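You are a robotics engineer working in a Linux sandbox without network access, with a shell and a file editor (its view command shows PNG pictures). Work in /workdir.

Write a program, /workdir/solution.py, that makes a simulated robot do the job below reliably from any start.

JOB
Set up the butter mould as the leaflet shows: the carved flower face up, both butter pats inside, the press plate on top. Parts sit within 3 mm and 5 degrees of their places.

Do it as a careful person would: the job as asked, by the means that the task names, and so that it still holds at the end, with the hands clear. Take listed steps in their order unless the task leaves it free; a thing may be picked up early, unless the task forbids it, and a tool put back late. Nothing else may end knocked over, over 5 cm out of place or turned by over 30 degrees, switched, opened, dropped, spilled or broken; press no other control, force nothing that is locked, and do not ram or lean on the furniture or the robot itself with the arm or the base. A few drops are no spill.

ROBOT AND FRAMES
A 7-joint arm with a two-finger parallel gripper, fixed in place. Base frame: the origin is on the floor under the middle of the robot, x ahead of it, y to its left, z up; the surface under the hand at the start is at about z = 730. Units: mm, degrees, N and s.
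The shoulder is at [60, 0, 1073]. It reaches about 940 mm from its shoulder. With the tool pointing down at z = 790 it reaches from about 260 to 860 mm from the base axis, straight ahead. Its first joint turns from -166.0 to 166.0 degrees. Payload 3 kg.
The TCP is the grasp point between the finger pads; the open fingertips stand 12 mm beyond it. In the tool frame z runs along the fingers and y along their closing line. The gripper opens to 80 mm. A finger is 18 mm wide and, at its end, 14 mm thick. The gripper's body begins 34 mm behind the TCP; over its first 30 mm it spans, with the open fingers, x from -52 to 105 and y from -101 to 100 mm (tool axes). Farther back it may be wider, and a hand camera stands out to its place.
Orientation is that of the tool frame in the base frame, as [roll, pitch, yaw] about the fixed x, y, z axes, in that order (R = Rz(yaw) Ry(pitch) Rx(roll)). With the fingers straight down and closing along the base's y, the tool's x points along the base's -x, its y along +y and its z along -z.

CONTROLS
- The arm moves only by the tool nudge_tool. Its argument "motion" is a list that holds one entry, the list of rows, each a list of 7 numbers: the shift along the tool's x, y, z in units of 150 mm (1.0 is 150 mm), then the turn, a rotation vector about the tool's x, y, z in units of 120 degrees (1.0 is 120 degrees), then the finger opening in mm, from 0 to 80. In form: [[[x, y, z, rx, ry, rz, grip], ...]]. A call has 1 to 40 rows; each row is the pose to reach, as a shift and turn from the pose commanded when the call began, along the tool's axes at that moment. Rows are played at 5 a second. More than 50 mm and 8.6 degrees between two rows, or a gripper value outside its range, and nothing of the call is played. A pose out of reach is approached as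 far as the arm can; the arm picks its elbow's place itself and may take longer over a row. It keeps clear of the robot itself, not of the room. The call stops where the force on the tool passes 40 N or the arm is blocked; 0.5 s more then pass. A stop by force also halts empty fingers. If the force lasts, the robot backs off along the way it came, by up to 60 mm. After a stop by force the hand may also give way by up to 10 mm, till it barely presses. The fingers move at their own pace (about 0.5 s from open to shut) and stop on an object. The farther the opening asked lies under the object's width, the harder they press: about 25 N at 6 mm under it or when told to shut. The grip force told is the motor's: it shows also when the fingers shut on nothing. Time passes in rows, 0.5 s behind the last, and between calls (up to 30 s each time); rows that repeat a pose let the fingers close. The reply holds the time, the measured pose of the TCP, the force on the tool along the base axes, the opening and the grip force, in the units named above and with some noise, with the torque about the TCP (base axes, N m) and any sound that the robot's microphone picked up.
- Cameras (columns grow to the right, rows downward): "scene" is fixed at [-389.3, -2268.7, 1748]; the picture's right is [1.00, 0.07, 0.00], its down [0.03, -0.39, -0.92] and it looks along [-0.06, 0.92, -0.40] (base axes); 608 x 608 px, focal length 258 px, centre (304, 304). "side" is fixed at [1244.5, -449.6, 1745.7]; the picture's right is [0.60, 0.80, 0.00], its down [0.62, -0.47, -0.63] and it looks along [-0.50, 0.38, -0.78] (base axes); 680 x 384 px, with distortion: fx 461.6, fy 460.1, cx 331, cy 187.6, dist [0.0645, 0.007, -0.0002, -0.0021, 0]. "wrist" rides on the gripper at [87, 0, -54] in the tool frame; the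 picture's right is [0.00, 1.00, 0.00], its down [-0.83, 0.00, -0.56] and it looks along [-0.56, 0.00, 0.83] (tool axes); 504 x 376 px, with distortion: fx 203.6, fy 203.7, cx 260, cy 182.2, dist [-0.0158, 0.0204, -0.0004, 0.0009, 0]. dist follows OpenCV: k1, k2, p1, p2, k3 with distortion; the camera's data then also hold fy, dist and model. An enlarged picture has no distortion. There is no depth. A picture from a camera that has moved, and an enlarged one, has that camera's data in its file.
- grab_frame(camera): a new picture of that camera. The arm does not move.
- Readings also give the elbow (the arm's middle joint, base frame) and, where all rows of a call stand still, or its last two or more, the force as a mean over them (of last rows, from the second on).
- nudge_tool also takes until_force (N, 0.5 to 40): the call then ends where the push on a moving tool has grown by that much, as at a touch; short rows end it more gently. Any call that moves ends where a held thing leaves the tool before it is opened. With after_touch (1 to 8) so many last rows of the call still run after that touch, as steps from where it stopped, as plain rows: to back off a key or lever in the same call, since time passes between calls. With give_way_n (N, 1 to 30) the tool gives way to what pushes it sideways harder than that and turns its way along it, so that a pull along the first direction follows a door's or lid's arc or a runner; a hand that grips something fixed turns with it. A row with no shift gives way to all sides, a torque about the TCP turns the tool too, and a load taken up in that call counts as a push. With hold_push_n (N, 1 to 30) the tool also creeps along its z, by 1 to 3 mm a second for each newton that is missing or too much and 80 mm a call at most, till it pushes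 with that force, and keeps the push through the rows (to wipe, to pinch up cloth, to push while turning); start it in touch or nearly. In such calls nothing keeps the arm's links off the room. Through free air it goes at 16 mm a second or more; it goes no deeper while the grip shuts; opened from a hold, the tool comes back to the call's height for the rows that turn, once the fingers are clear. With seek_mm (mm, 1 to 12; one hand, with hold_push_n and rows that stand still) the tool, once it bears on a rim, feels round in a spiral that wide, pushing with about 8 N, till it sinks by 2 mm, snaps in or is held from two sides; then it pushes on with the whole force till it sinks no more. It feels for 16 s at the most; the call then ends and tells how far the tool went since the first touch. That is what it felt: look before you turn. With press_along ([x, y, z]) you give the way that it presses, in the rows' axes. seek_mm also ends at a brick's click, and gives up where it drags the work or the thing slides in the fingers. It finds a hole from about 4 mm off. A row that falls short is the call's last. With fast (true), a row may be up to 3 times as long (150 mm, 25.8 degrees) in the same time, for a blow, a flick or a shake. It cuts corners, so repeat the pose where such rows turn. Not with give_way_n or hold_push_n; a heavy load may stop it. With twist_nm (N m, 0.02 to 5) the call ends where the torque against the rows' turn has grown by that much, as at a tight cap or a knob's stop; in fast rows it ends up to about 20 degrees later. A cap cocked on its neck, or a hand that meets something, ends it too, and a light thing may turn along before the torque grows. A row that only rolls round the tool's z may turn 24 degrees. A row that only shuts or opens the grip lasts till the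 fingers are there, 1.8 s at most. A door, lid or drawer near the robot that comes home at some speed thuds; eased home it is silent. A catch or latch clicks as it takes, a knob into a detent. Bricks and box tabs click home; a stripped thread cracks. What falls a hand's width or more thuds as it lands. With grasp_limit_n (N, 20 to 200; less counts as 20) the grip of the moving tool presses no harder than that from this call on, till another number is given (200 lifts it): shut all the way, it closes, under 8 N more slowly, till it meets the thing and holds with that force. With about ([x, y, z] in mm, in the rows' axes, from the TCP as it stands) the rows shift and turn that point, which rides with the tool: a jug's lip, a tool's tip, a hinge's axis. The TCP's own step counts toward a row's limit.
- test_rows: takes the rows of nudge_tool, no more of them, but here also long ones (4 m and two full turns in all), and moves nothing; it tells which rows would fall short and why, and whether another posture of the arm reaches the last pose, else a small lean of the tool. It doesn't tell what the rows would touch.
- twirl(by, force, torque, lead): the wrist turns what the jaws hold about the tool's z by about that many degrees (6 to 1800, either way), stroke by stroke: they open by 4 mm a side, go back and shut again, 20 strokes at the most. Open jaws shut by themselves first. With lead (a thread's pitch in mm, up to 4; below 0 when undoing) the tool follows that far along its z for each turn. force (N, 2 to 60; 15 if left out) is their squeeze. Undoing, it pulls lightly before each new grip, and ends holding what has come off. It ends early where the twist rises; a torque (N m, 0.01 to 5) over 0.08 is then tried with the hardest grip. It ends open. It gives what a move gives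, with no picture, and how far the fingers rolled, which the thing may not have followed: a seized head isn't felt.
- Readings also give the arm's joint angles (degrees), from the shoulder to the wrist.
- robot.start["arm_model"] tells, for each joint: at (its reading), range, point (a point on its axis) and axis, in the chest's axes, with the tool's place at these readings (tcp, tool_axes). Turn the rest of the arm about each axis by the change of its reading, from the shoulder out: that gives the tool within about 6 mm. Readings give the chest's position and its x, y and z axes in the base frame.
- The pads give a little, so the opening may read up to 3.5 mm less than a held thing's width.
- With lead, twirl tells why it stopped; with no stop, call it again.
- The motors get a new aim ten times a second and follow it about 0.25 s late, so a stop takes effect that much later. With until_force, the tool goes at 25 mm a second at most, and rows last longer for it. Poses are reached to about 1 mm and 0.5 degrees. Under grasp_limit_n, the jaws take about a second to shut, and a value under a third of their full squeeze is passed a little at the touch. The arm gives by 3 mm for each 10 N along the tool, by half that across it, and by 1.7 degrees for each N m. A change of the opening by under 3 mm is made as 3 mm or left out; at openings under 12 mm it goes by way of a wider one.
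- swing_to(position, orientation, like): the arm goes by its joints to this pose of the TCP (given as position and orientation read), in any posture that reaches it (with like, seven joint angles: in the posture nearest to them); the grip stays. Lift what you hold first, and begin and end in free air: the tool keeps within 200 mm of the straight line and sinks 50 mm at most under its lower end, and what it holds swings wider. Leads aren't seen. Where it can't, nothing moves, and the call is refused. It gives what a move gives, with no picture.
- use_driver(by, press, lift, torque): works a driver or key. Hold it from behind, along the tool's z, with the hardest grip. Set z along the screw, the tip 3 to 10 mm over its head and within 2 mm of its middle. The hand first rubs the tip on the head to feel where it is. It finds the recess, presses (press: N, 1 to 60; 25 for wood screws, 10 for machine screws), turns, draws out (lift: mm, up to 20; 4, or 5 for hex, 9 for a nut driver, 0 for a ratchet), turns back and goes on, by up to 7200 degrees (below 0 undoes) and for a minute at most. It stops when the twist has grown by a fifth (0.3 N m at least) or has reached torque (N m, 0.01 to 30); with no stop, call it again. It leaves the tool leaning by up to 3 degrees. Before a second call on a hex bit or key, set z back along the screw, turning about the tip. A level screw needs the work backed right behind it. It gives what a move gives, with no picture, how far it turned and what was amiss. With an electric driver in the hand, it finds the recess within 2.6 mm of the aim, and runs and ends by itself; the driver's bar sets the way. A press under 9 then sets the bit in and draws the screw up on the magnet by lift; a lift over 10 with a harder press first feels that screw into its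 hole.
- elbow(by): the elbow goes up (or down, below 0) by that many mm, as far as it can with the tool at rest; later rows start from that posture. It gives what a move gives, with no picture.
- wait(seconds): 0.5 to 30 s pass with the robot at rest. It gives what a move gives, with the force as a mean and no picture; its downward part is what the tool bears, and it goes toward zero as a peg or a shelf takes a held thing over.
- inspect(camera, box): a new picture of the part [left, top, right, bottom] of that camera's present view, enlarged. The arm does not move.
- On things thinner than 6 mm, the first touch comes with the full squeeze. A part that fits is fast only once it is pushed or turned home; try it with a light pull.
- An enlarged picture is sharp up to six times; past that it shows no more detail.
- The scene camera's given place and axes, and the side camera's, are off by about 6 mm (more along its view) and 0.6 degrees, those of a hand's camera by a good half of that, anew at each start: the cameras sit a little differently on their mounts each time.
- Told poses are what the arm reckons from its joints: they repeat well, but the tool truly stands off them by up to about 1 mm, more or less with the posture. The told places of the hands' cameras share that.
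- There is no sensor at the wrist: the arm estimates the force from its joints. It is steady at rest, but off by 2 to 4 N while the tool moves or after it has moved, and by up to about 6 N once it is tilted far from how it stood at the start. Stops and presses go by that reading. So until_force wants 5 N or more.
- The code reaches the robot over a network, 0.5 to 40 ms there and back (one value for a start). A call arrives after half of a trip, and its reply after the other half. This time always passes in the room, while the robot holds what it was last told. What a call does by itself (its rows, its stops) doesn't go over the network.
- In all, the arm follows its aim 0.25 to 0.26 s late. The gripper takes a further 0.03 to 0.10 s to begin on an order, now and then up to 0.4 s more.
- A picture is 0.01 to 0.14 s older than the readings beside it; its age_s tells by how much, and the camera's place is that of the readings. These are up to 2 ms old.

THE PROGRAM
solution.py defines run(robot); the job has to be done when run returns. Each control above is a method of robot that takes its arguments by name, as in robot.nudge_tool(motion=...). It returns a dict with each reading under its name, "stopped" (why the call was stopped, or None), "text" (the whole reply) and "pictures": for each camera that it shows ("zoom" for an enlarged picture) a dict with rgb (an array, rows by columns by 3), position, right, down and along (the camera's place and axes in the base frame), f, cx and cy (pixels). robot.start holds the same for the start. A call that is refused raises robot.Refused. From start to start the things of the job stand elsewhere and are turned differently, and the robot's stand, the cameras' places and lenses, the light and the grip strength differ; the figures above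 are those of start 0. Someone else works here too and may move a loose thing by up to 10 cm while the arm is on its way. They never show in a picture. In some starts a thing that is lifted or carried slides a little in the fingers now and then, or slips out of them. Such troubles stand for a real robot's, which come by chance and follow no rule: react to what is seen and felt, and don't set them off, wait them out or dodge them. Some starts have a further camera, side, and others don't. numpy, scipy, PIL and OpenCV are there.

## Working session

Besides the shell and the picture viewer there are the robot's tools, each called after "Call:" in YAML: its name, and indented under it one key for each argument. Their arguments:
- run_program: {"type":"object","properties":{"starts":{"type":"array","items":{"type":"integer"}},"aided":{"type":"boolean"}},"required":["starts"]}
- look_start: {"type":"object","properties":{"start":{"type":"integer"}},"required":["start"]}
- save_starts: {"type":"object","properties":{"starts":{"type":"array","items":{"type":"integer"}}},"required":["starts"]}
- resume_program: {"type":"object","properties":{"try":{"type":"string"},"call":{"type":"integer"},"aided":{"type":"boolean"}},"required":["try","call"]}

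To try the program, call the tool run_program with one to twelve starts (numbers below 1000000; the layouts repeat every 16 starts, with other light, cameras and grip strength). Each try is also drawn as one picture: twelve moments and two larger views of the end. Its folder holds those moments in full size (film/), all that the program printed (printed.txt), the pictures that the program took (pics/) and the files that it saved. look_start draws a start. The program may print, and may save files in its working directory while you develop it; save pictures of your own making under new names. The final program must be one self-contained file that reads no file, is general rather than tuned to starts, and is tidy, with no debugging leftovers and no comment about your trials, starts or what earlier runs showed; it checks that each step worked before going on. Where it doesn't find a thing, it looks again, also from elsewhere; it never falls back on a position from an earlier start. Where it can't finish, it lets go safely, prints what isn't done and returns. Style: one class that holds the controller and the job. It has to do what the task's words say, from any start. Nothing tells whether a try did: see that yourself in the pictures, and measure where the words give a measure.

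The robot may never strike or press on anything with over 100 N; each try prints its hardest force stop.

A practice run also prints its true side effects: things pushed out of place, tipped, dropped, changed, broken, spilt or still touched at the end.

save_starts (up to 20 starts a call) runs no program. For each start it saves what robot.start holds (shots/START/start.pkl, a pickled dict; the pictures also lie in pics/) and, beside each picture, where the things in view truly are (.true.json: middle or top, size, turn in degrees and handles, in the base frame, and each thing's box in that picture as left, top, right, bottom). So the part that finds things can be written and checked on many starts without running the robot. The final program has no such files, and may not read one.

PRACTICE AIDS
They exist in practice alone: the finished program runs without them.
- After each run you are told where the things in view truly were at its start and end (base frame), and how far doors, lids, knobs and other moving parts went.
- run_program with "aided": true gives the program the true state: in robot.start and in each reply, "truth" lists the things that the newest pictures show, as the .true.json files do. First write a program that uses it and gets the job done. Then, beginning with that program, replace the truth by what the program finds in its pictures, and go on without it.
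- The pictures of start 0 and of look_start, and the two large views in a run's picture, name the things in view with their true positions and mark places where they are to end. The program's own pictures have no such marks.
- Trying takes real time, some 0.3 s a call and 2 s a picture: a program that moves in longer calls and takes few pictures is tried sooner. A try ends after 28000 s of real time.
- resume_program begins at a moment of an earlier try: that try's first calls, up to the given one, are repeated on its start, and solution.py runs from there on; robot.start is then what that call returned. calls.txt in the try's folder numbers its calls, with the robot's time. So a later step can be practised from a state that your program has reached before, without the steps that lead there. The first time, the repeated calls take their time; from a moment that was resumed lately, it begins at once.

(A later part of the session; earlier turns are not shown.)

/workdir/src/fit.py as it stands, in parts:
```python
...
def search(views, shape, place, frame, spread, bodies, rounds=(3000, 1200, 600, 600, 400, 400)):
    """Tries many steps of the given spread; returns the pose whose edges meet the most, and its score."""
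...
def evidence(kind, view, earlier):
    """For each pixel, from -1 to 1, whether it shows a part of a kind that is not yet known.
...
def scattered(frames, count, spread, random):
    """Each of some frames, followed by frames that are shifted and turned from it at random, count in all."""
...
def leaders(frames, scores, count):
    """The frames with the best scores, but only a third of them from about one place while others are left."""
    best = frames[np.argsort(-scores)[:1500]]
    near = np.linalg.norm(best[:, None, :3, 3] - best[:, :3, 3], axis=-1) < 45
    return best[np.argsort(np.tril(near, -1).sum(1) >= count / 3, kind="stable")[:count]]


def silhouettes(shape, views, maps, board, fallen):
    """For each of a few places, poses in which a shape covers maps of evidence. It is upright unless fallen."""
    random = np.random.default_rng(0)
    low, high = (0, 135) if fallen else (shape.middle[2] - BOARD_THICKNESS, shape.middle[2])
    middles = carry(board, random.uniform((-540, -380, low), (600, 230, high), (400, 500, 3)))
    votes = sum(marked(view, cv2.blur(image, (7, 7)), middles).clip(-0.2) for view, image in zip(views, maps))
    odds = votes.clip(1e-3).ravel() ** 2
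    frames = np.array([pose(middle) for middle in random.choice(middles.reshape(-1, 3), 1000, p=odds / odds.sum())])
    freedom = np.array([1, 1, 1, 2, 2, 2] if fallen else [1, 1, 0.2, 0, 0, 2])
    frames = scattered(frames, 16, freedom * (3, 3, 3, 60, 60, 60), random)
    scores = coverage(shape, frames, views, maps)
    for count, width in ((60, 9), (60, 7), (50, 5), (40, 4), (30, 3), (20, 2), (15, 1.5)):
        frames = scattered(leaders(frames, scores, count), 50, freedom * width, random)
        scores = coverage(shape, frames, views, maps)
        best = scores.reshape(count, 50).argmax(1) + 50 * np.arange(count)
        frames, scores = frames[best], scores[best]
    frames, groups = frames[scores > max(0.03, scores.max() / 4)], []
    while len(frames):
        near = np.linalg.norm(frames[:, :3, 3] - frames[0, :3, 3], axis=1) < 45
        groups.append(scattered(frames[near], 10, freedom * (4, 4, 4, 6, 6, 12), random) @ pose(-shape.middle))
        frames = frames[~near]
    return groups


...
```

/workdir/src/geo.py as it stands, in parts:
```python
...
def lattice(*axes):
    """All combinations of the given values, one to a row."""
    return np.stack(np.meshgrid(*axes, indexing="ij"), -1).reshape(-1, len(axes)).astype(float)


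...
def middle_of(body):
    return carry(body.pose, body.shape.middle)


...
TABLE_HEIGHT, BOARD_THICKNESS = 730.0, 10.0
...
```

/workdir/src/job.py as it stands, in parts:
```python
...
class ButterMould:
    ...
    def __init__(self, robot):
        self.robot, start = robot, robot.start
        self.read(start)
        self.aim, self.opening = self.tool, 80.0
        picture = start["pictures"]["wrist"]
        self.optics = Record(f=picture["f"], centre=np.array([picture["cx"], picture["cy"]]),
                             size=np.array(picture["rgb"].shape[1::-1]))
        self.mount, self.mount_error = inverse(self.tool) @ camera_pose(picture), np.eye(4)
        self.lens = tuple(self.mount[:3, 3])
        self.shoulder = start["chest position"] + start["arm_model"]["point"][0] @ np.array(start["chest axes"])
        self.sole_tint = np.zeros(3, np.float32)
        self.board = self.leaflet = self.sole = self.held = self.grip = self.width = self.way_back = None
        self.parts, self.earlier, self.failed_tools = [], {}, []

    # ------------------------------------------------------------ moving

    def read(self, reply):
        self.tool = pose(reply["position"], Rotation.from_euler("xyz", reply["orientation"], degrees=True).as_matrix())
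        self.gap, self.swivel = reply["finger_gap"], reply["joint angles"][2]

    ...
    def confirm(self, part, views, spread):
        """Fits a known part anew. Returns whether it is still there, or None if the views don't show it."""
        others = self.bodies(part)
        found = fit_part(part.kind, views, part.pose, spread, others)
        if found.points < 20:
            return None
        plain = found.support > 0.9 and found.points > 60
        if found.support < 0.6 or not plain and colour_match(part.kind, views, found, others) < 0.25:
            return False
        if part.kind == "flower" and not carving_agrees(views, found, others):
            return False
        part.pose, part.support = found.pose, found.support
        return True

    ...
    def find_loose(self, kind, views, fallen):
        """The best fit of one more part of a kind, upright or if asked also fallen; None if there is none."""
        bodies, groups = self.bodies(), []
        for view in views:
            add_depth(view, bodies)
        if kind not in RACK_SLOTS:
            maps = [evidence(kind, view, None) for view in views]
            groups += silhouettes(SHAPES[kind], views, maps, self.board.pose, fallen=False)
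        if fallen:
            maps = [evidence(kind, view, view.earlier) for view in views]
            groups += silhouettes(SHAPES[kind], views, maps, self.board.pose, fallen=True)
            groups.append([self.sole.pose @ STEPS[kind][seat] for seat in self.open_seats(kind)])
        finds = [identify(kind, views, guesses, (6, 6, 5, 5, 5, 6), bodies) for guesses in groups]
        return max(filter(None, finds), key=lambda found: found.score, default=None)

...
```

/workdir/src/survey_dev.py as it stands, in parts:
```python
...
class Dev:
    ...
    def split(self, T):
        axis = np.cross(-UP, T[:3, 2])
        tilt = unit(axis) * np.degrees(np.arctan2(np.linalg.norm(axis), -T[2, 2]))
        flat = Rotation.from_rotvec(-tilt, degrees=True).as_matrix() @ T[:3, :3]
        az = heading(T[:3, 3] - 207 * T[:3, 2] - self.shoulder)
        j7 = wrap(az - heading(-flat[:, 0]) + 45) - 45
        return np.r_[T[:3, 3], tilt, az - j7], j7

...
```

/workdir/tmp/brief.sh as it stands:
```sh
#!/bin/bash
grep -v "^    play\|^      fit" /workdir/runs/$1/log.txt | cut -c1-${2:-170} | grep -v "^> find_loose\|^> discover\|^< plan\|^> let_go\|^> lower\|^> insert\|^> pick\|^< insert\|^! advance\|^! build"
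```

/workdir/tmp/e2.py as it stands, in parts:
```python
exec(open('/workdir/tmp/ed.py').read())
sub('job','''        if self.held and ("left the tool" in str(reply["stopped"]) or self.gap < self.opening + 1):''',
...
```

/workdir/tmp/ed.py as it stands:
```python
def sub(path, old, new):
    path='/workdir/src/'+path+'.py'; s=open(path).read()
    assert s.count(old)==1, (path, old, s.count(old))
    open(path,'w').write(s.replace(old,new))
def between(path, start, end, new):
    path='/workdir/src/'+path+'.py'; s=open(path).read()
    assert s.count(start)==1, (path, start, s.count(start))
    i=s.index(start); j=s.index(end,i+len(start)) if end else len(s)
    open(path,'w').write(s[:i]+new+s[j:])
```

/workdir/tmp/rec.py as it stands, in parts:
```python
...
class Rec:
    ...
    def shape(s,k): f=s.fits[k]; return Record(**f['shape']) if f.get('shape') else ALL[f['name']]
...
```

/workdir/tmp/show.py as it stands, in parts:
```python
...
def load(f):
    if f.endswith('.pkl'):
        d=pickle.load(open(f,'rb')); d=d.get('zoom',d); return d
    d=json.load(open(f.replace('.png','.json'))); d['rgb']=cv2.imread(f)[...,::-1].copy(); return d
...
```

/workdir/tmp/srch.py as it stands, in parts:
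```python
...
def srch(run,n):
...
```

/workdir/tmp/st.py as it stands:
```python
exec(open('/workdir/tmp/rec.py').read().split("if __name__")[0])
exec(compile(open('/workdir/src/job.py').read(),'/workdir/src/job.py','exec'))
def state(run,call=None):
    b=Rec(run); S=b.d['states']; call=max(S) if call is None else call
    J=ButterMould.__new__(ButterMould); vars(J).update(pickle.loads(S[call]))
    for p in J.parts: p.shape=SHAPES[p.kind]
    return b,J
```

Call:
run_program:
  starts: [16,17,19,22]

```text
start 16: the program ran to its end; ended at 1733 s after 883 calls; force stops 0; side effects: none; picture: runs/030_start16/film.png
truly, at the start (base frame, mm): carved flower plate middle [855.0, -140.0, 747.0], turned 170.0 degrees; grooved side board middle [787.0, 295.0, 780.0], turned -90.0 degrees; dark end board middle [685.0, 358.0, 775.0], turned -90.0 degrees; red clamp middle [591.0, -194.0, 756.0], turned 22.0 degrees; butter pat middle [663.0, -246.0, 761.0], turned -107.0 degrees; grooved side board middle [843.0, 295.0, 780.0], turned -90.0 degrees; dark end board middle [685.0, 302.0, 775.0], turned -90.0 degrees; red clamp middle [669.0, -343.0, 761.0], turned -132.0 degrees; butter pat middle [750.0, -144.0, 761.0], turned -141.0 degrees; knobbed press plate middle [824.0, -301.0, 767.0], turned -14.0 degrees
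truly, at the end (base frame, mm): carved flower plate middle [749.0, 40.0, 777.0], turned -90.0 degrees; grooved side board middle [784.0, 41.0, 798.0], turned 90.0 degrees; dark end board middle [749.0, -19.0, 803.0], turned -90.0 degrees; red clamp middle [749.0, 124.0, 826.0], turned 90.0 degrees; butter pat middle [751.0, 68.0, 805.0], turned -91.0 degrees; grooved side board middle [715.0, 41.0, 798.0], turned -90.0 degrees; dark end board middle [749.0, 100.0, 802.0], turned 90.0 degrees; red clamp middle [750.0, -42.0, 826.0], turned -90.0 degrees; butter pat middle [751.0, 15.0, 805.0], turned -90.0 degrees; knobbed press plate middle [750.0, 42.0, 853.0], turned 90.0 degrees; butter mould sole middle [750.0, 40.0, 758.0], turned -90.0 degrees; blue work board middle [760.0, 40.0, 743.0], turned -90.0 degrees; butter mould leaflet middle [1034.0, 20.0, 863.0], turned -90.0 degrees
truly, parts that move: pink tartlet box right side turns from 90 (shut) to 0 (open) degrees: 0 at the start, 0 to 0 on the way, 0 at the end
Setback: the flower plate was dropped for practice.
Setback: the side board was dropped for practice.
Setback: the end board was dropped for practice.
Setback: a side board is out of place.
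Setback: the clamp was dropped for practice.
Setback: the butter pat was dropped for practice.
Setback: the press plate was dropped for practice.
The butter mould is set up.
views 258 cpu 336

start 17: the program ran to its end; ended at 1867 s after 759 calls; force stops 0; side effects: none; picture: runs/030_start17/film.png
truly, at the start (base frame, mm): carved flower plate middle [647.0, 470.0, 747.0], turned -45.0 degrees; grooved side board middle [277.0, 765.0, 780.0], turned -45.0 degrees; dark end board middle [160.0, 738.0, 775.0], turned -45.0 degrees; red clamp middle [527.0, 257.0, 761.0], turned -111.0 degrees; butter pat middle [513.0, 377.0, 761.0], turned 130.0 degrees; grooved side board middle [316.0, 805.0, 780.0], turned -45.0 degrees; dark end board middle [200.0, 698.0, 775.0], turned -45.0 degrees; red clamp middle [717.0, 297.0, 761.0], turned 119.0 degrees; butter pat middle [558.0, 441.0, 761.0], turned -109.0 degrees; knobbed press plate middle [783.0, 399.0, 767.0], turned 167.0 degrees; butter mould sole middle [431.0, 559.0, 758.0], turned -45.0 degrees; blue work board middle [438.0, 566.0, 743.0], turned -45.0 degrees; breakfast tray middle [520.0, 237.0, 580.0], turned -45.0 degrees
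truly, at the end (base frame, mm): carved flower plate middle [430.0, 560.0, 777.0], turned 135.0 degrees; grooved side board middle [211.0, 469.0, 830.0], turned 55.0 degrees; dark end board middle [160.0, 738.0, 775.0], turned -45.0 degrees; red clamp middle [527.0, 257.0, 761.0], turned -111.0 degrees; butter pat middle [512.0, 377.0, 761.0], turned 130.0 degrees; grooved side board middle [406.0, 535.0, 798.0], turned -45.0 degrees; dark end board middle [200.0, 698.0, 775.0], turned -45.0 degrees; red clamp middle [717.0, 297.0, 761.0], turned 119.0 degrees; butter pat middle [558.0, 441.0, 761.0], turned -109.0 degrees; knobbed press plate middle [783.0, 399.0, 767.0], turned 167.0 degrees; blue work board middle [438.0, 566.0, 743.0], turned -45.0 degrees; butter mould sole middle [431.0, 559.0, 758.0], turned -45.0 degrees; blue t-shirt middle [118.0, 1017.0, 762.0], its own corners (two of the hem, then the upper outer ends) [[101.0, 999.0, 737.0], [132.0, 1010.0, 732.0], [220.0, 1001.0, 731.0], [52.0, 1077.0, 731.0]], the middle of its top edge [128.0, 1070.0, 731.0], 20% lying open; checked napkin middle [-18.0, 897.0, 752.0], its own corners [[-104.0, 919.0, 746.0], [-36.0, 802.0, 730.0], [110.0, 877.0, 730.0], [22.0, 979.0, 730.0]], 29% lying open
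Setback: the flower plate was dropped for practice.
Setback: the side board was dropped for practice.
Setback: the side board is no longer where it was.
Setback: the side board is no longer where it was.
Setback: the side board is no longer where it was.
Setback: the side board is no longer where it was.
Setback: a side board was not found.
Setback: a side board was not found.
Setback: the side board is no longer where it was.
Setback: the side board is no longer where it was.
Setback: the side board is no longer where it was.
Setback: a side board was not found.
Setback: a side board was not found.
Setback: the side board is no longer where it was.
Setback: the side board is no longer where it was.
Setback: there is no way to take the side board.
Not done: side board, end board, clamp, butter pat, press plate
views 245 cpu 1025

start 19: the program ran to its end; ended at 1948 s after 905 calls; force stops 0; side effects: none; picture: runs/030_start19/film.png
truly, at the start (base frame, mm): carved flower plate middle [682.0, 435.0, 747.0], turned -45.0 degrees; grooved side board middle [313.0, 730.0, 780.0], turned -45.0 degrees; dark end board middle [196.0, 702.0, 775.0], turned -45.0 degrees; red clamp middle [588.0, 320.0, 766.0], turned 40.0 degrees; butter pat middle [498.0, 266.0, 751.0], turned -145.0 degrees; grooved side board middle [352.0, 769.0, 780.0], turned -45.0 degrees; dark end board middle [235.0, 663.0, 775.0], turned -45.0 degrees; red clamp middle [679.0, 240.0, 766.0], turned -45.0 degrees; butter pat middle [626.0, 371.0, 761.0], turned -45.0 degrees; knobbed press plate middle [817.0, 378.0, 767.0], turned -49.0 degrees; breakfast tray middle [555.0, 202.0, 580.0], turned -45.0 degrees
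truly, at the end (base frame, mm): carved flower plate middle [465.0, 522.0, 777.0], turned 135.0 degrees; grooved side board middle [488.0, 546.0, 798.0], turned 135.0 degrees; dark end board middle [422.0, 563.0, 803.0], turned 136.0 degrees; red clamp middle [523.0, 462.0, 826.0], turned 136.0 degrees; butter pat middle [498.0, 266.0, 751.0], turned -145.0 degrees; grooved side board middle [441.0, 497.0, 798.0], turned -45.0 degrees; dark end board middle [506.0, 480.0, 803.0], turned -45.0 degrees; red clamp middle [804.0, 214.0, 738.0], turned -168.0 degrees; butter pat middle [624.0, 369.0, 761.0], turned -42.0 degrees; knobbed press plate middle [671.0, 398.0, 767.0], turned -44.0 degrees; breakfast tray middle [555.0, 202.0, 580.0], turned -45.0 degrees
truly, parts that move: pink tartlet box right side turns from 90 (shut) to 0 (open) degrees: 0 at the start, 0 to 0 on the way, 0 at the end
Setback: the flower plate was dropped for practice.
Setback: the side board was dropped for practice.
Setback: the side board did not stay where it was put.
Setback: the end board was dropped for practice.
Setback: the clamp was dropped for practice.
Setback: the press plate was dropped for practice.
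Setback: there is no way to take the clamp.
Setback: there is no way to take the clamp.
Setback: there is no way to take the clamp.
Setback: there is no way to take the clamp.
Setback: there is no way to take the clamp.
Setback: there is no way to take the clamp.
Setback: there is no way to take the clamp.
Setback: there is no way to take the clamp.
Setback: there is no way to take the clamp.
Setback: the hand met something on its way to the clamp.
Not done: clamp, butter pat, press plate
views 275 cpu 915

start 22: the program ran to its end; ended at 1515 s after 807 calls; force stops 0; side effects: none; picture: runs/030_start22/film.png
truly, at the start (base frame, mm): carved flower plate middle [728.0, -14.0, 747.0], turned 89.0 degrees; grooved side board middle [687.0, 445.0, 780.0], turned -90.0 degrees; dark end board middle [585.0, 508.0, 775.0], turned -90.0 degrees; red clamp middle [535.0, -106.0, 761.0], turned 117.0 degrees; butter pat middle [568.0, -20.0, 761.0], turned 11.0 degrees; grooved side board middle [743.0, 445.0, 780.0], turned -90.0 degrees; dark end board middle [585.0, 452.0, 775.0], turned -90.0 degrees; red clamp middle [620.0, -142.0, 766.0], turned -2.0 degrees; butter pat middle [655.0, -30.0, 761.0], turned -90.0 degrees; knobbed press plate middle [713.0, -195.0, 767.0], turned 61.0 degrees; butter mould sole middle [650.0, 190.0, 758.0], turned -90.0 degrees; blue work board middle [660.0, 190.0, 743.0], turned -90.0 degrees
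truly, at the end (base frame, mm): carved flower plate middle [650.0, 191.0, 777.0], turned 90.0 degrees; grooved side board middle [616.0, 191.0, 798.0], turned -90.0 degrees; dark end board middle [650.0, 131.0, 803.0], turned -90.0 degrees; red clamp middle [650.0, 108.0, 826.0], turned 90.0 degrees; butter pat middle [650.0, 165.0, 805.0], turned 90.0 degrees; grooved side board middle [684.0, 190.0, 798.0], turned 90.0 degrees; dark end board middle [649.0, 249.0, 803.0], turned -90.0 degrees; red clamp middle [650.0, 274.0, 826.0], turned -90.0 degrees; butter pat middle [650.0, 218.0, 805.0], turned -90.0 degrees; knobbed press plate middle [652.0, 191.0, 853.0], turned 90.0 degrees; butter mould sole middle [650.0, 190.0, 758.0], turned -90.0 degrees; blue work board middle [660.0, 190.0, 743.0], turned -90.0 degrees; butter mould leaflet middle [933.0, 95.0, 863.0], turned -92.0 degrees
Setback: the flower plate was dropped for practice.
Setback: the side board was dropped for practice.
Setback: the end board was dropped for practice.
Setback: the clamp was dropped for practice.
Setback: the butter pat was dropped for practice.
Setback: the butter pat is no longer where it was.
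Setback: the press plate was dropped for practice.
Setback: the press plate does not sit in its place.
The butter mould is set up.
views 237 cpu 328
```

```bash
cd /workdir; bash tmp/brief.sh 030_start17 150 | grep -v "^< misfit\|^> check_mould\|^< see_work\|^   [a-z]* \[\|^> free_hand\|^> build\|^< survey\|^! make_way\|^! carry" | sed -n '22,75p'
```

```text
! insert: RuntimeError('the side board was dropped for practice')
> survey  t=245 call=129 cpu=90
< find_loose side [-248.84   11.05   22.38  -89.69    0.03    0.48] mid [289.3  770.71 762.63] s=0.88 c=0.98 e=0.45 n=1599
> advance side t=277 call=152 cpu=125
< pick gap=12.0 at [318.31 802.1  744.58  -6.99   2.16 -45.08]
< lower True [  2.46 -34.39  20.98  -0.07   0.47   0.19]
> check_placed side 1 t=352 call=175 cpu=127
> advance side t=368 call=188 cpu=129
> make_way side t=368 call=188 cpu=129
> carry_aside side  t=368 call=188 cpu=129
< carry_aside False
> carry_aside side  t=368 call=188 cpu=129
< pick gap=75.6 at [261.27 743.25 763.47 -84.94  35.66 -35.44]
> set_down   t=419 call=196 cpu=183
< carry_aside True
> advance side t=451 call=210 cpu=183
> make_way side t=451 call=210 cpu=183
> carry_aside side  t=451 call=210 cpu=183
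! pick: RuntimeError('the side board is no longer where it was')
> survey  t=460 call=214 cpu=186
< find_loose side None
< find_loose side None
< find_loose side None
< find_loose side [-129.11 -218.96   91.11  127.47    0.7   127.07] mid [210.6  470.29 829.99] s=0.84 c=0.87 e=0.43 n=1805
> advance side t=598 call=262 cpu=298
> make_way side t=598 call=262 cpu=298
> carry_aside side  t=598 call=262 cpu=298
! pick: RuntimeError('the side board is no longer where it was')
> survey  t=631 call=264 cpu=300
< find_loose side None
< find_loose side None
< find_loose side [-129.17 -219.04   91.12  127.37    0.7   127.07] mid [210.49 470.41 829.92] s=0.83 c=0.76 e=0.43 n=1675
> advance side t=709 call=300 cpu=359
> make_way side t=709 call=300 cpu=359
> carry_aside side  t=709 call=300 cpu=359
! pick: RuntimeError('the side board is no longer where it was')
> survey  t=743 call=303 cpu=362
< find_loose side None
< find_loose side [-152.94 -238.94  152.57   92.7    23.07  -19.24] mid [126.28 472.49 888.39] s=0.60 c=0.99 e=0.45 n=114
> advance side t=788 call=329 cpu=387
> make_way side t=788 call=329 cpu=387
> carry_aside side  t=788 call=329 cpu=387
< carry_aside False
> carry_aside side  t=788 call=329 cpu=387
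! pick: RuntimeError('the side board is no longer where it was')
> survey  t=821 call=332 cpu=432
< find_loose side None
< find_loose side None
< find_loose side None
< find_loose side None
< find_loose side None
< find_loose side None
> advance side t=968 call=400 cpu=491
> survey  t=968 call=400 cpu=491
```

```bash
cd /workdir; n=$(bash tmp/brief.sh 030_start19 150 | grep -n "clamp was dropped" | head -1 | cut -d: -f1); bash tmp/brief.sh 030_start19 150 | tail -n +$n | grep -v "^< misfit\|^> check_mould\|^< see_work\|^   [a-z]* \[\|^> free_hand\|^> build\|^< survey\|^! carry" | head -70
```

```text
! insert: RuntimeError('the clamp was dropped for practice')
> survey  t=1106 call=565 cpu=302
< find_loose clamp [448.95   8.59 -35.88 -18.71  38.9   53.64] mid [805.69 212.86 726.37] s=0.62 c=1.00 e=0.64 n=492
> advance clamp t=1136 call=588 cpu=318
< pick gap=15.5 at [587.56 318.92 739.53  -0.     0.    40.23]
< lower True [ 83.47   0.25  59.52  -0.64  -0.07 179.95]
> check_placed clamp 0 t=1218 call=616 cpu=321
> advance clamp t=1231 call=628 cpu=323
> make_way clamp t=1231 call=628 cpu=323
> carry_aside clamp  t=1231 call=628 cpu=323
< carry_aside False
> slide clamp t=1231 call=628 cpu=324
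< slide False [448.93   8.43 -32.97 -18.87  38.63  53.55]
> carry_aside press  t=1231 call=628 cpu=324
< pick gap=31.6 at [815.65 376.53 739.53  -0.    -0.   130.69]
> set_down   t=1250 call=635 cpu=326
! set_down: RuntimeError('the press plate was dropped for practice')
! make_way: RuntimeError('the press plate was dropped for practice')
> survey  t=1259 call=640 cpu=326
< find_loose press [233.29  57.26   0.31   1.36  -0.73   0.72] mid [669.81 396.41 748.92] s=0.94 c=0.99 e=0.51 n=543
> advance clamp t=1294 call=666 cpu=344
> make_way clamp t=1294 call=666 cpu=344
> carry_aside clamp  t=1294 call=666 cpu=344
< carry_aside False
> carry_aside clamp  t=1294 call=666 cpu=344
< carry_aside False
> carry_aside clamp  t=1294 call=666 cpu=376
< carry_aside False
> slide clamp t=1294 call=666 cpu=377
< slide False [448.77   8.25 -32.1  -19.26  39.7   53.52]
! make_way: RuntimeError('there is no way to take the clamp')
> survey  t=1294 call=666 cpu=377
> advance clamp t=1358 call=691 cpu=380
> make_way clamp t=1358 call=691 cpu=380
> carry_aside clamp  t=1358 call=691 cpu=380
< carry_aside False
> carry_aside clamp  t=1358 call=691 cpu=381
< carry_aside False
> carry_aside clamp  t=1358 call=691 cpu=410
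< carry_aside False
> slide clamp t=1358 call=691 cpu=426
< slide False [447.43   7.38 -30.97 -20.53  43.6   53.9 ]
! make_way: RuntimeError('there is no way to take the clamp')
> survey  t=1358 call=691 cpu=427
> advance clamp t=1420 call=714 cpu=429
> make_way clamp t=1420 call=714 cpu=429
> carry_aside clamp  t=1420 call=714 cpu=429
< carry_aside False
> carry_aside clamp  t=1420 call=714 cpu=431
< carry_aside False
> carry_aside clamp  t=1420 call=714 cpu=464
< carry_aside False
> slide clamp t=1420 call=714 cpu=485
< slide False [447.54   6.38 -26.6  -22.04  45.64  54.35]
! make_way: RuntimeError('there is no way to take the clamp')
> survey  t=1420 call=714 cpu=486
> advance clamp t=1483 call=738 cpu=488
> make_way clamp t=1483 call=738 cpu=488
> carry_aside clamp  t=1483 call=738 cpu=488
< carry_aside False
> carry_aside clamp  t=1483 call=738 cpu=490
< carry_aside False
> carry_aside clamp  t=1483 call=738 cpu=522
< carry_aside False
> slide clamp t=1483 call=738 cpu=543
< slide False [445.84   3.66 -24.9  -24.53  49.16  52.54]
! make_way: RuntimeError('there is no way to take the clamp')
> survey  t=1483 call=738 cpu=543
> advance clamp t=1547 call=762 cpu=546
> make_way clamp t=1547 call=762 cpu=546
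```

```bash
cd /workdir; export OMP_NUM_THREADS=1; grep -B4 "! pick: RuntimeError('the side board is no" runs/030_start17/log.txt | grep "fit#\|play" | head -12 | cut -c1-190; k=$(grep -B2 "! pick: RuntimeError('the side board is no" runs/030_start17/log.txt | grep -o "fit#[0-9]*" | cut -c5- | head -3 | tr '\n' ' '); echo $k; python3 tmp/rec.py 030_start17 3 $k $(for x in $k; do echo e$x; done)
```

```text
    play 20 [ -74.77 -218.24  244.66] err [ 0.49 -0.31 -0.36] gap=80.1 g=0.1 F=[1.6, -1.2, -0.3] str=399 J=[36, -4, 25, 140, 52, 49, -116] 
    play 1 [ -74.12 -220.57  244.45] err [ 0.18  0.46 -0.54] gap=80.1 g=0.0 F=[1.9, -0.5, 0.1] str=389 J=[36, -6, 25, 142, 57, 48, -116] 
      fit#194 side v [62] [-130.82 -220.22   89.93 -128.51   -0.31 -125.72] d [ 0.77 -0.75 -2.14 -1.03 -1.23 -0.14] s=0.87 e=0.25 n=131
    play 12 [ -74.69 -218.41  246.  ] err [ 0.24  0.5  -0.32] gap=80.1 g=0.0 F=[3.1, -0.9, 0.5] str=388 J=[52, -5, 10, 142, 56, 46, -114] 
      fit#321 side v [78] [-131.39 -219.46   91.47  128.72    1.11  125.54] d [ 0.57  0.5  -2.27  0.06 -1.4  -0.34] s=0.89 e=0.25 n=130
    play 11 [ -75.07 -217.67  245.71] err [ 0.29 -0.35  0.14] gap=80.1 g=0.1 F=[1.9, -1.9, -0.6] str=388 J=[114, -8, -51, 143, 48, 40, -110] 
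      fit#409 side v [91] [-130.12 -219.47   91.77  128.35    0.76  126.04] d [ 0.78  0.47 -0.92  0.03 -1.04 -0.12] s=0.87 e=0.27 n=128
    play 10 [-194.15 -279.91  257.73] err [0.31 0.4  0.08] gap=80.1 g=0.0 F=[0.3, -0.7, 0.8] str=468 J=[69, 2, 22, 126, -19, 63, -33] 
      fit#482 side v [101] [-156.21 -229.82  154.53   94.57   25.62  -14.53] d [-3.26 -0.33 -9.32  0.66  4.85  1.28] s=0.29 e=0.50 n=298
      fit#483 side v [101] [-155.45 -229.7   154.62   33.98 -121.88  108.53] d [-0.66 -0.4  -0.07 -0.22 -0.13 -0.82] s=0.35 e=0.44 n=168
    play 11 [-180.85 -328.07  194.4 ] err [-0.08 -0.62  0.03] gap=80.1 g=0.0 F=[-0.6, -0.8, 0.5] str=448 J=[61, 7, 31, 130, -13, 64, -144] 
      fit#718 side v [153] [-198.2  -357.23   65.99   70.97   62.36  116.41] d [-2.32  2.27  6.3   0.93 -0.02 -1.62] s=0.22 e=0.51 n=313
194 321 409
```

View /workdir/tmp/a.png

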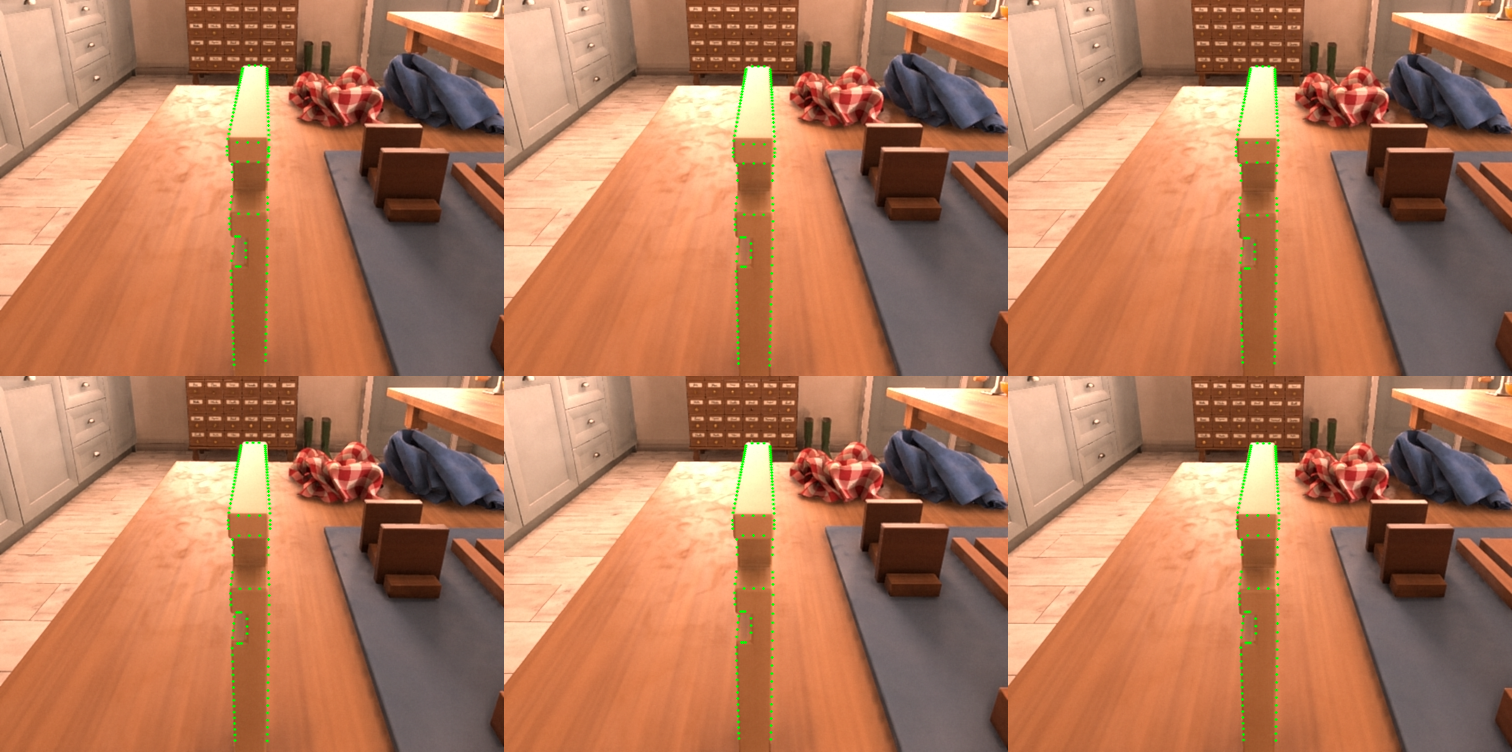

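```bash
cd /workdir; export OMP_NUM_THREADS=1; cat tmp/srch.py; python3 - <<'E'
import pickle
d=pickle.load(open('/workdir/runs/030_start19/rec.pkl','rb'))
for i,s in enumerate(d['searches']): print(i,s['kind'],s['call'],[v[0] for v in s['views']])
E
```

```text
# replay a recorded search: srch(run, n) -> job, kind, views
exec(open('/workdir/tmp/st.py').read())
def srch(run,n):
    b=Rec(run); S=b.d['searches'][n]
    J=ButterMould.__new__(ButterMould); vars(J).update(pickle.loads(S['state']))
    for p in J.parts: p.shape=SHAPES[p.kind]
    V=[]
    for i,cam,e in S['views']:
        v=b.view(i); v.camera=cam; v.earlier=None
        if e:
            v.earlier=b.view(e[0]); v.earlier.camera=e[1]; add_depth(v.earlier,[Record(shape=ALL[k],pose=p) for k,p in e[2]])
        V.append(v)
    return b,J,S['kind'],V
def show(J,kind,V,found,which=None,scale=1.0,cols=3):
    ims=[]
    for v in V if which is None else [V[i] for i in which]:
        add_depth(v,J.bodies()); e=evidence(kind,v,v.earlier); im=v.rgb.copy()
        for f,c in zip(found,((0,255,0),(255,0,255),(0,255,255))): im=draw(v,[f],J.bodies(),im,c)
        m=np.dstack([np.clip(e,0,1),np.clip(e,0,1),np.clip(-e,0,1)*.6])*255
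        ims+= [(im,m.astype(np.uint8))]
    ims=[a for a,_ in ims]+[m for _,m in ims]
    mont([cv2.resize(i[::-1,::-1],None,fx=scale,fy=scale,interpolation=cv2.INTER_AREA) for i in ims],cols,'/workdir/tmp/a.png')
if __name__=='__main__':
    b,J,kind,V=srch(sys.argv[1],int(sys.argv[2])); print([(i,s['kind'],s['call']) for i,s in enumerate(b.d['searches'])][:8],len(V))
    t=time.time(); f=J.find_loose(kind,V,True); print(kind,f and (middle_of(f),to_step(inverse(J.sole.pose)@f.pose),f.support,f.colour,f.error),time.time()-t)
    show(J,kind,V,[f] if f else [],[int(a) for a in sys.argv[3].split(',')],0.9)
0 flower 97 [21, 22, 23, 24, 25, 26, 27, 28, 29]
1 side 168 [42, 43, 44, 45, 46, 47, 48, 49, 50]
2 side 209 [54, 55, 56, 57, 58, 59, 60, 61, 62]
3 end 356 [92, 93, 94, 95, 96, 97, 98, 99, 100]
4 clamp 588 [160, 161, 162, 163, 164, 165, 166, 167, 168]
5 press 666 [181, 182, 183, 184, 185, 186, 187, 188, 189]
```

```bash
cd /workdir; export OMP_NUM_THREADS=1; python3 tmp/srch.py 030_start19 4 6,7,8
```

```text
[(0, 'flower', 97), (1, 'side', 168), (2, 'side', 209), (3, 'end', 356), (4, 'clamp', 588), (5, 'press', 666)] 9
clamp (array([800.12, 211.15, 737.09]), array([441.51,  -3.9 ,  -5.69, -94.19, -48.83, -94.18]), np.float64(0.9014976336971506), np.float32(1.0), np.float64(0.46448976155228533)) 16.173421621322632
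```

View /workdir/tmp/a.png

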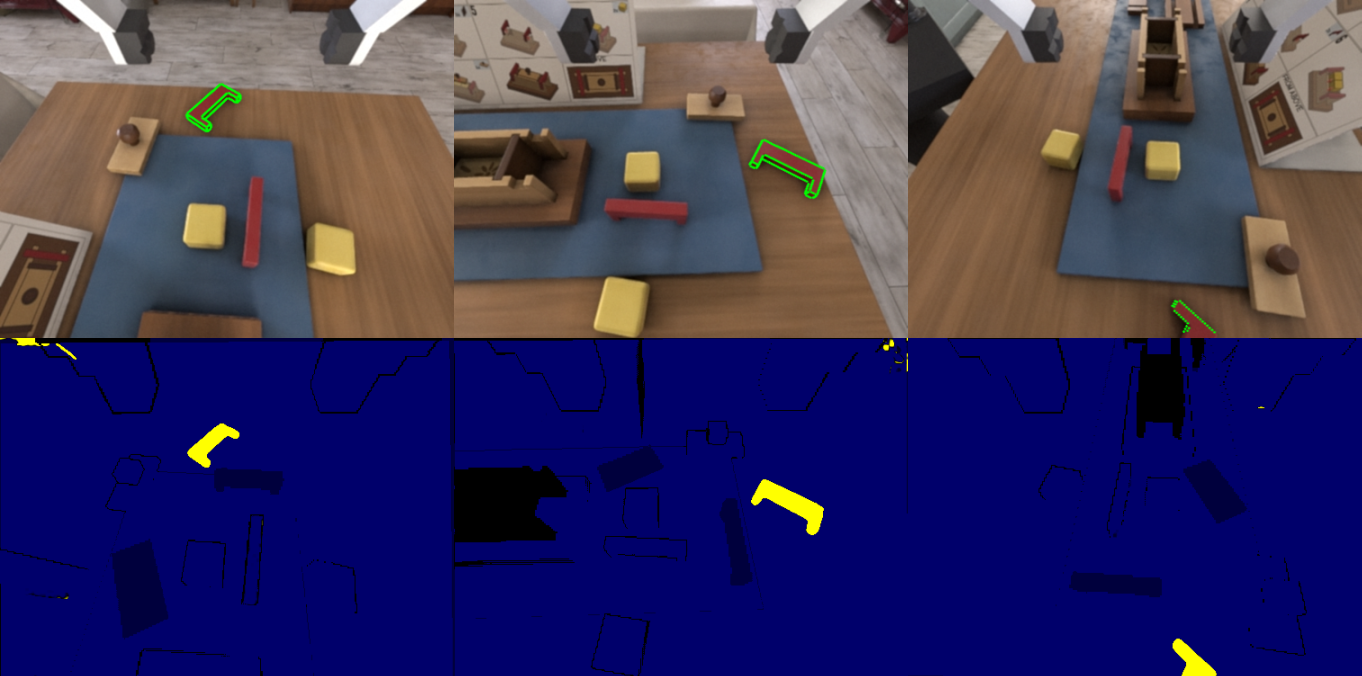

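```bash
cd /workdir; export OMP_NUM_THREADS=1; cat > tmp/e3.py <<'E'
exec(open('/workdir/tmp/ed.py').read())
sub('job','plain = found.support > 0.9 and found.points > 60','plain = found.support > 0.8 and found.points > 60')
sub('fit','''def silhouettes(shape, views, maps, board, fallen):
    """For each of a few places, poses in which a shape covers maps of evidence. It is upright unless fallen."""
    random = np.random.default_rng(0)
''','''def silhouettes(shape, views, maps, board, fallen, random):
    """For each of a few places, poses in which a shape covers maps of evidence. It is upright unless fallen."""
    corners = lattice(*shape.bounds.T) - shape.middle
''')
sub('fit','''        frames = scattered(leaders(frames, scores, count), 50, freedom * width, random)
''','''        frames = scattered(leaders(frames, scores, count), 50, freedom * width, random)
        frames[:, 2, 3] = np.maximum(frames[:, 2, 3], TABLE_HEIGHT - 3 - (frames[:, 2, :3] @ corners.T).min(1))
''')
sub('job','''self.board.pose, fallen=False)''','''self.board.pose, False, self.random)''')
sub('job','''self.board.pose, fallen=True)''','''self.board.pose, True, self.random)''')
sub('job','''        self.parts, self.earlier, self.failed_tools = [], {}, []
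''','''        self.parts, self.earlier, self.failed_tools = [], {}, []
        self.random = np.random.default_rng(0)
''')
E
python3 tmp/e3.py; cat > tmp/t44.py <<'E'
exec(open('/workdir/tmp/srch.py').read().split("if __name__=='__main__'")[0])
import re
for run in sys.argv[1:]:
    S=Rec(run).d.get('searches',[]); done=set()
    L=[l for l in open(f'/workdir/runs/{run}/log.txt').read().split('< first_survey')[1].split('\n') if l.startswith('< find_loose')]
    for n,(s,l) in enumerate(zip(S,L)):
        m=re.search(r'mid \[(.*?)\] s=(\S+)',l)
        if not m: continue
        mid=np.array(m[1].split(),float); key=(s['kind'],*np.round(mid/20))
        if key in done: continue
        done.add(key); b,J,kind,V=srch(run,n); out=[]; t=time.time()
        for seed in (1,2):
            J.random=np.random.default_rng(seed); f=J.find_loose(kind,V,True)
            out.append(f"{np.linalg.norm(middle_of(f)-mid):4.0f} {f.support:.2f}" if f else 'None')
        print(run,n,kind,mid.round(),m[2],'|',*out,f"{time.time()-t:.0f}s",flush=True)
E
(python3 tmp/t44.py 030_start16 030_start17 027_start16 026_start17 026_start19 > tmp/o1.txt 2>&1 &) ; timeout 570 python3 tmp/t44.py 030_start19 030_start22 027_start22 026_start16 026_start22 > tmp/o2.txt 2>&1; cat tmp/o1.txt tmp/o2.txt
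```

```text
030_start16 0 flower [ 845. -127.  747.] 0.87 |    0 0.86    0 0.86 44s
030_start16 1 side [752. 278. 759.] 0.89 |    0 0.89    0 0.89 62s
030_start16 2 end [740.  95. 814.] 0.82 |    0 0.82    0 0.82 16s
030_start16 3 clamp [ 609. -132.  762.] 0.87 |    0 0.87    0 0.87 52s
030_start16 4 pat [ 677. -187.  762.] 0.96 |    0 0.96    0 0.96 33s
030_start16 5 press [ 809. -275.  748.] 0.92 |    0 0.91    0 0.92 34s
030_start17 0 flower [456. 545. 783.] 0.98 |    0 0.98    0 0.98 26s
030_start17 1 side [289. 771. 763.] 0.88 |    0 0.88    0 0.88 69s
030_start17 5 side [211. 470. 830.] 0.84 |    0 0.84    0 0.84 47s
030_start17 10 side [126. 472. 888.] 0.60 |   59 0.69 None 25s
030_start17 23 side [ 66. 439. 813.] 0.76 |   51 0.77  126 0.64 19s
030_start17 24 side [ 86. 441. 824.] 0.76 |   68 0.78   73 0.78 17s
030_start17 25 side [ 25. 474. 809.] 0.75 |   48 0.73   27 0.76 18s
030_start17 38 side [ 46. 490. 829.] 0.80 |   51 0.69   67 0.79 12s
030_start17 39 side [-21. 508. 810.] 0.65 |   61 0.68   87 0.77 15s
030_start17 40 side [ 230. 1093.  837.] 0.60 | None None 22s
030_start19 0 flower [668. 452. 747.] 0.96 |    0 0.96    0 0.96 42s
030_start19 1 side [344. 594. 773.] 0.90 |    0 0.90    0 0.90 78s
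030_start19 2 side [132. 374. 737.] 0.82 |    0 0.83    0 0.82 40s
030_start19 3 end [286. 707. 756.] 0.87 |    0 0.87    0 0.87 22s
030_start19 4 clamp [806. 213. 726.] 0.62 |   13 0.90   12 0.91 33s
030_start19 5 press [670. 396. 749.] 0.94 |    0 0.94    0 0.94 37s
030_start22 0 flower [683. 165. 777.] 0.98 |    0 0.98    0 0.98 24s
030_start22 2 side [631. 230. 822.] 0.91 |    0 0.91 None 88s
030_start22 3 end [650. 218. 842.] 0.95 |    0 0.95    0 0.95 16s
030_start22 4 clamp [ 601. -128.  747.] 0.94 |    0 0.94    0 0.94 38s
030_start22 5 pat [644.  -4. 762.] 1.00 |    0 1.00    0 1.00 40s
030_start22 6 pat [609. -86. 762.] 1.00 |    0 1.00    0 1.00 31s
030_start22 7 press [ 695. -143.  748.] 0.95 |    0 0.95    0 0.95 33s
027_start22 0 flower [707.  25. 764.] 0.99 |    0 0.99    0 0.99 36s
```

```bash
cd /workdir; pgrep -af t44; tail -n +17 tmp/o1.txt; tail -n +15 tmp/o2.txt; grep -n "self.random\|found.support > 0.8" src/job.py; tail -1 solution.py
```

```text
027_start16 0 flower [ 845. -120.  748.] 0.87 |    0 0.87    0 0.87 53s
027_start16 1 side [774. 244. 802.] 0.84 |    0 0.88    0 0.88 68s
027_start16 2 end [713. 221. 745.] 0.90 |    0 0.90    0 0.90 22s
027_start16 3 clamp [ 640. -101.  749.] 0.88 |    0 0.89    0 0.89 52s
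026_start17 0 end [267. 642. 745.] 0.95 |    0 0.95    0 0.95 19s
026_start19 0 end [183. 664. 755.] 0.79 |    1 0.80    0 0.79 15s
026_start19 1 clamp [671. 262. 748.] 0.90 |    0 0.90    0 0.91 33s
026_start19 2 clamp [468. 154. 737.] 0.90 |    0 0.90    0 0.90 27s
026_start19 3 clamp [480. 112. 737.] 0.91 |    0 0.91    0 0.91 28s
026_start19 4 clamp [396. 141. 737.] 0.90 |    0 0.91    0 0.92 27s
026_start19 5 clamp [497. 130. 738.] 0.85 |    0 0.85    0 0.85 32s
026_start19 6 clamp [405. 168. 738.] 0.86 |    0 0.86    1 0.88 29s
026_start19 7 clamp [496. 169. 739.] 0.84 |    0 0.85    0 0.85 37s
026_start19 8 clamp [403. 192. 738.] 0.93 |    0 0.93    0 0.93 35s
86:        self.random = np.random.default_rng(0)
334:        plain = found.support > 0.8 and found.points > 60
358:            groups += silhouettes(SHAPES[kind], views, maps, self.board.pose, False, self.random)
361:            groups += silhouettes(SHAPES[kind], views, maps, self.board.pose, True, self.random)
DROPS = dict(end=1, clamp=1, side=1, flower=1, pat=1, press=1)
```

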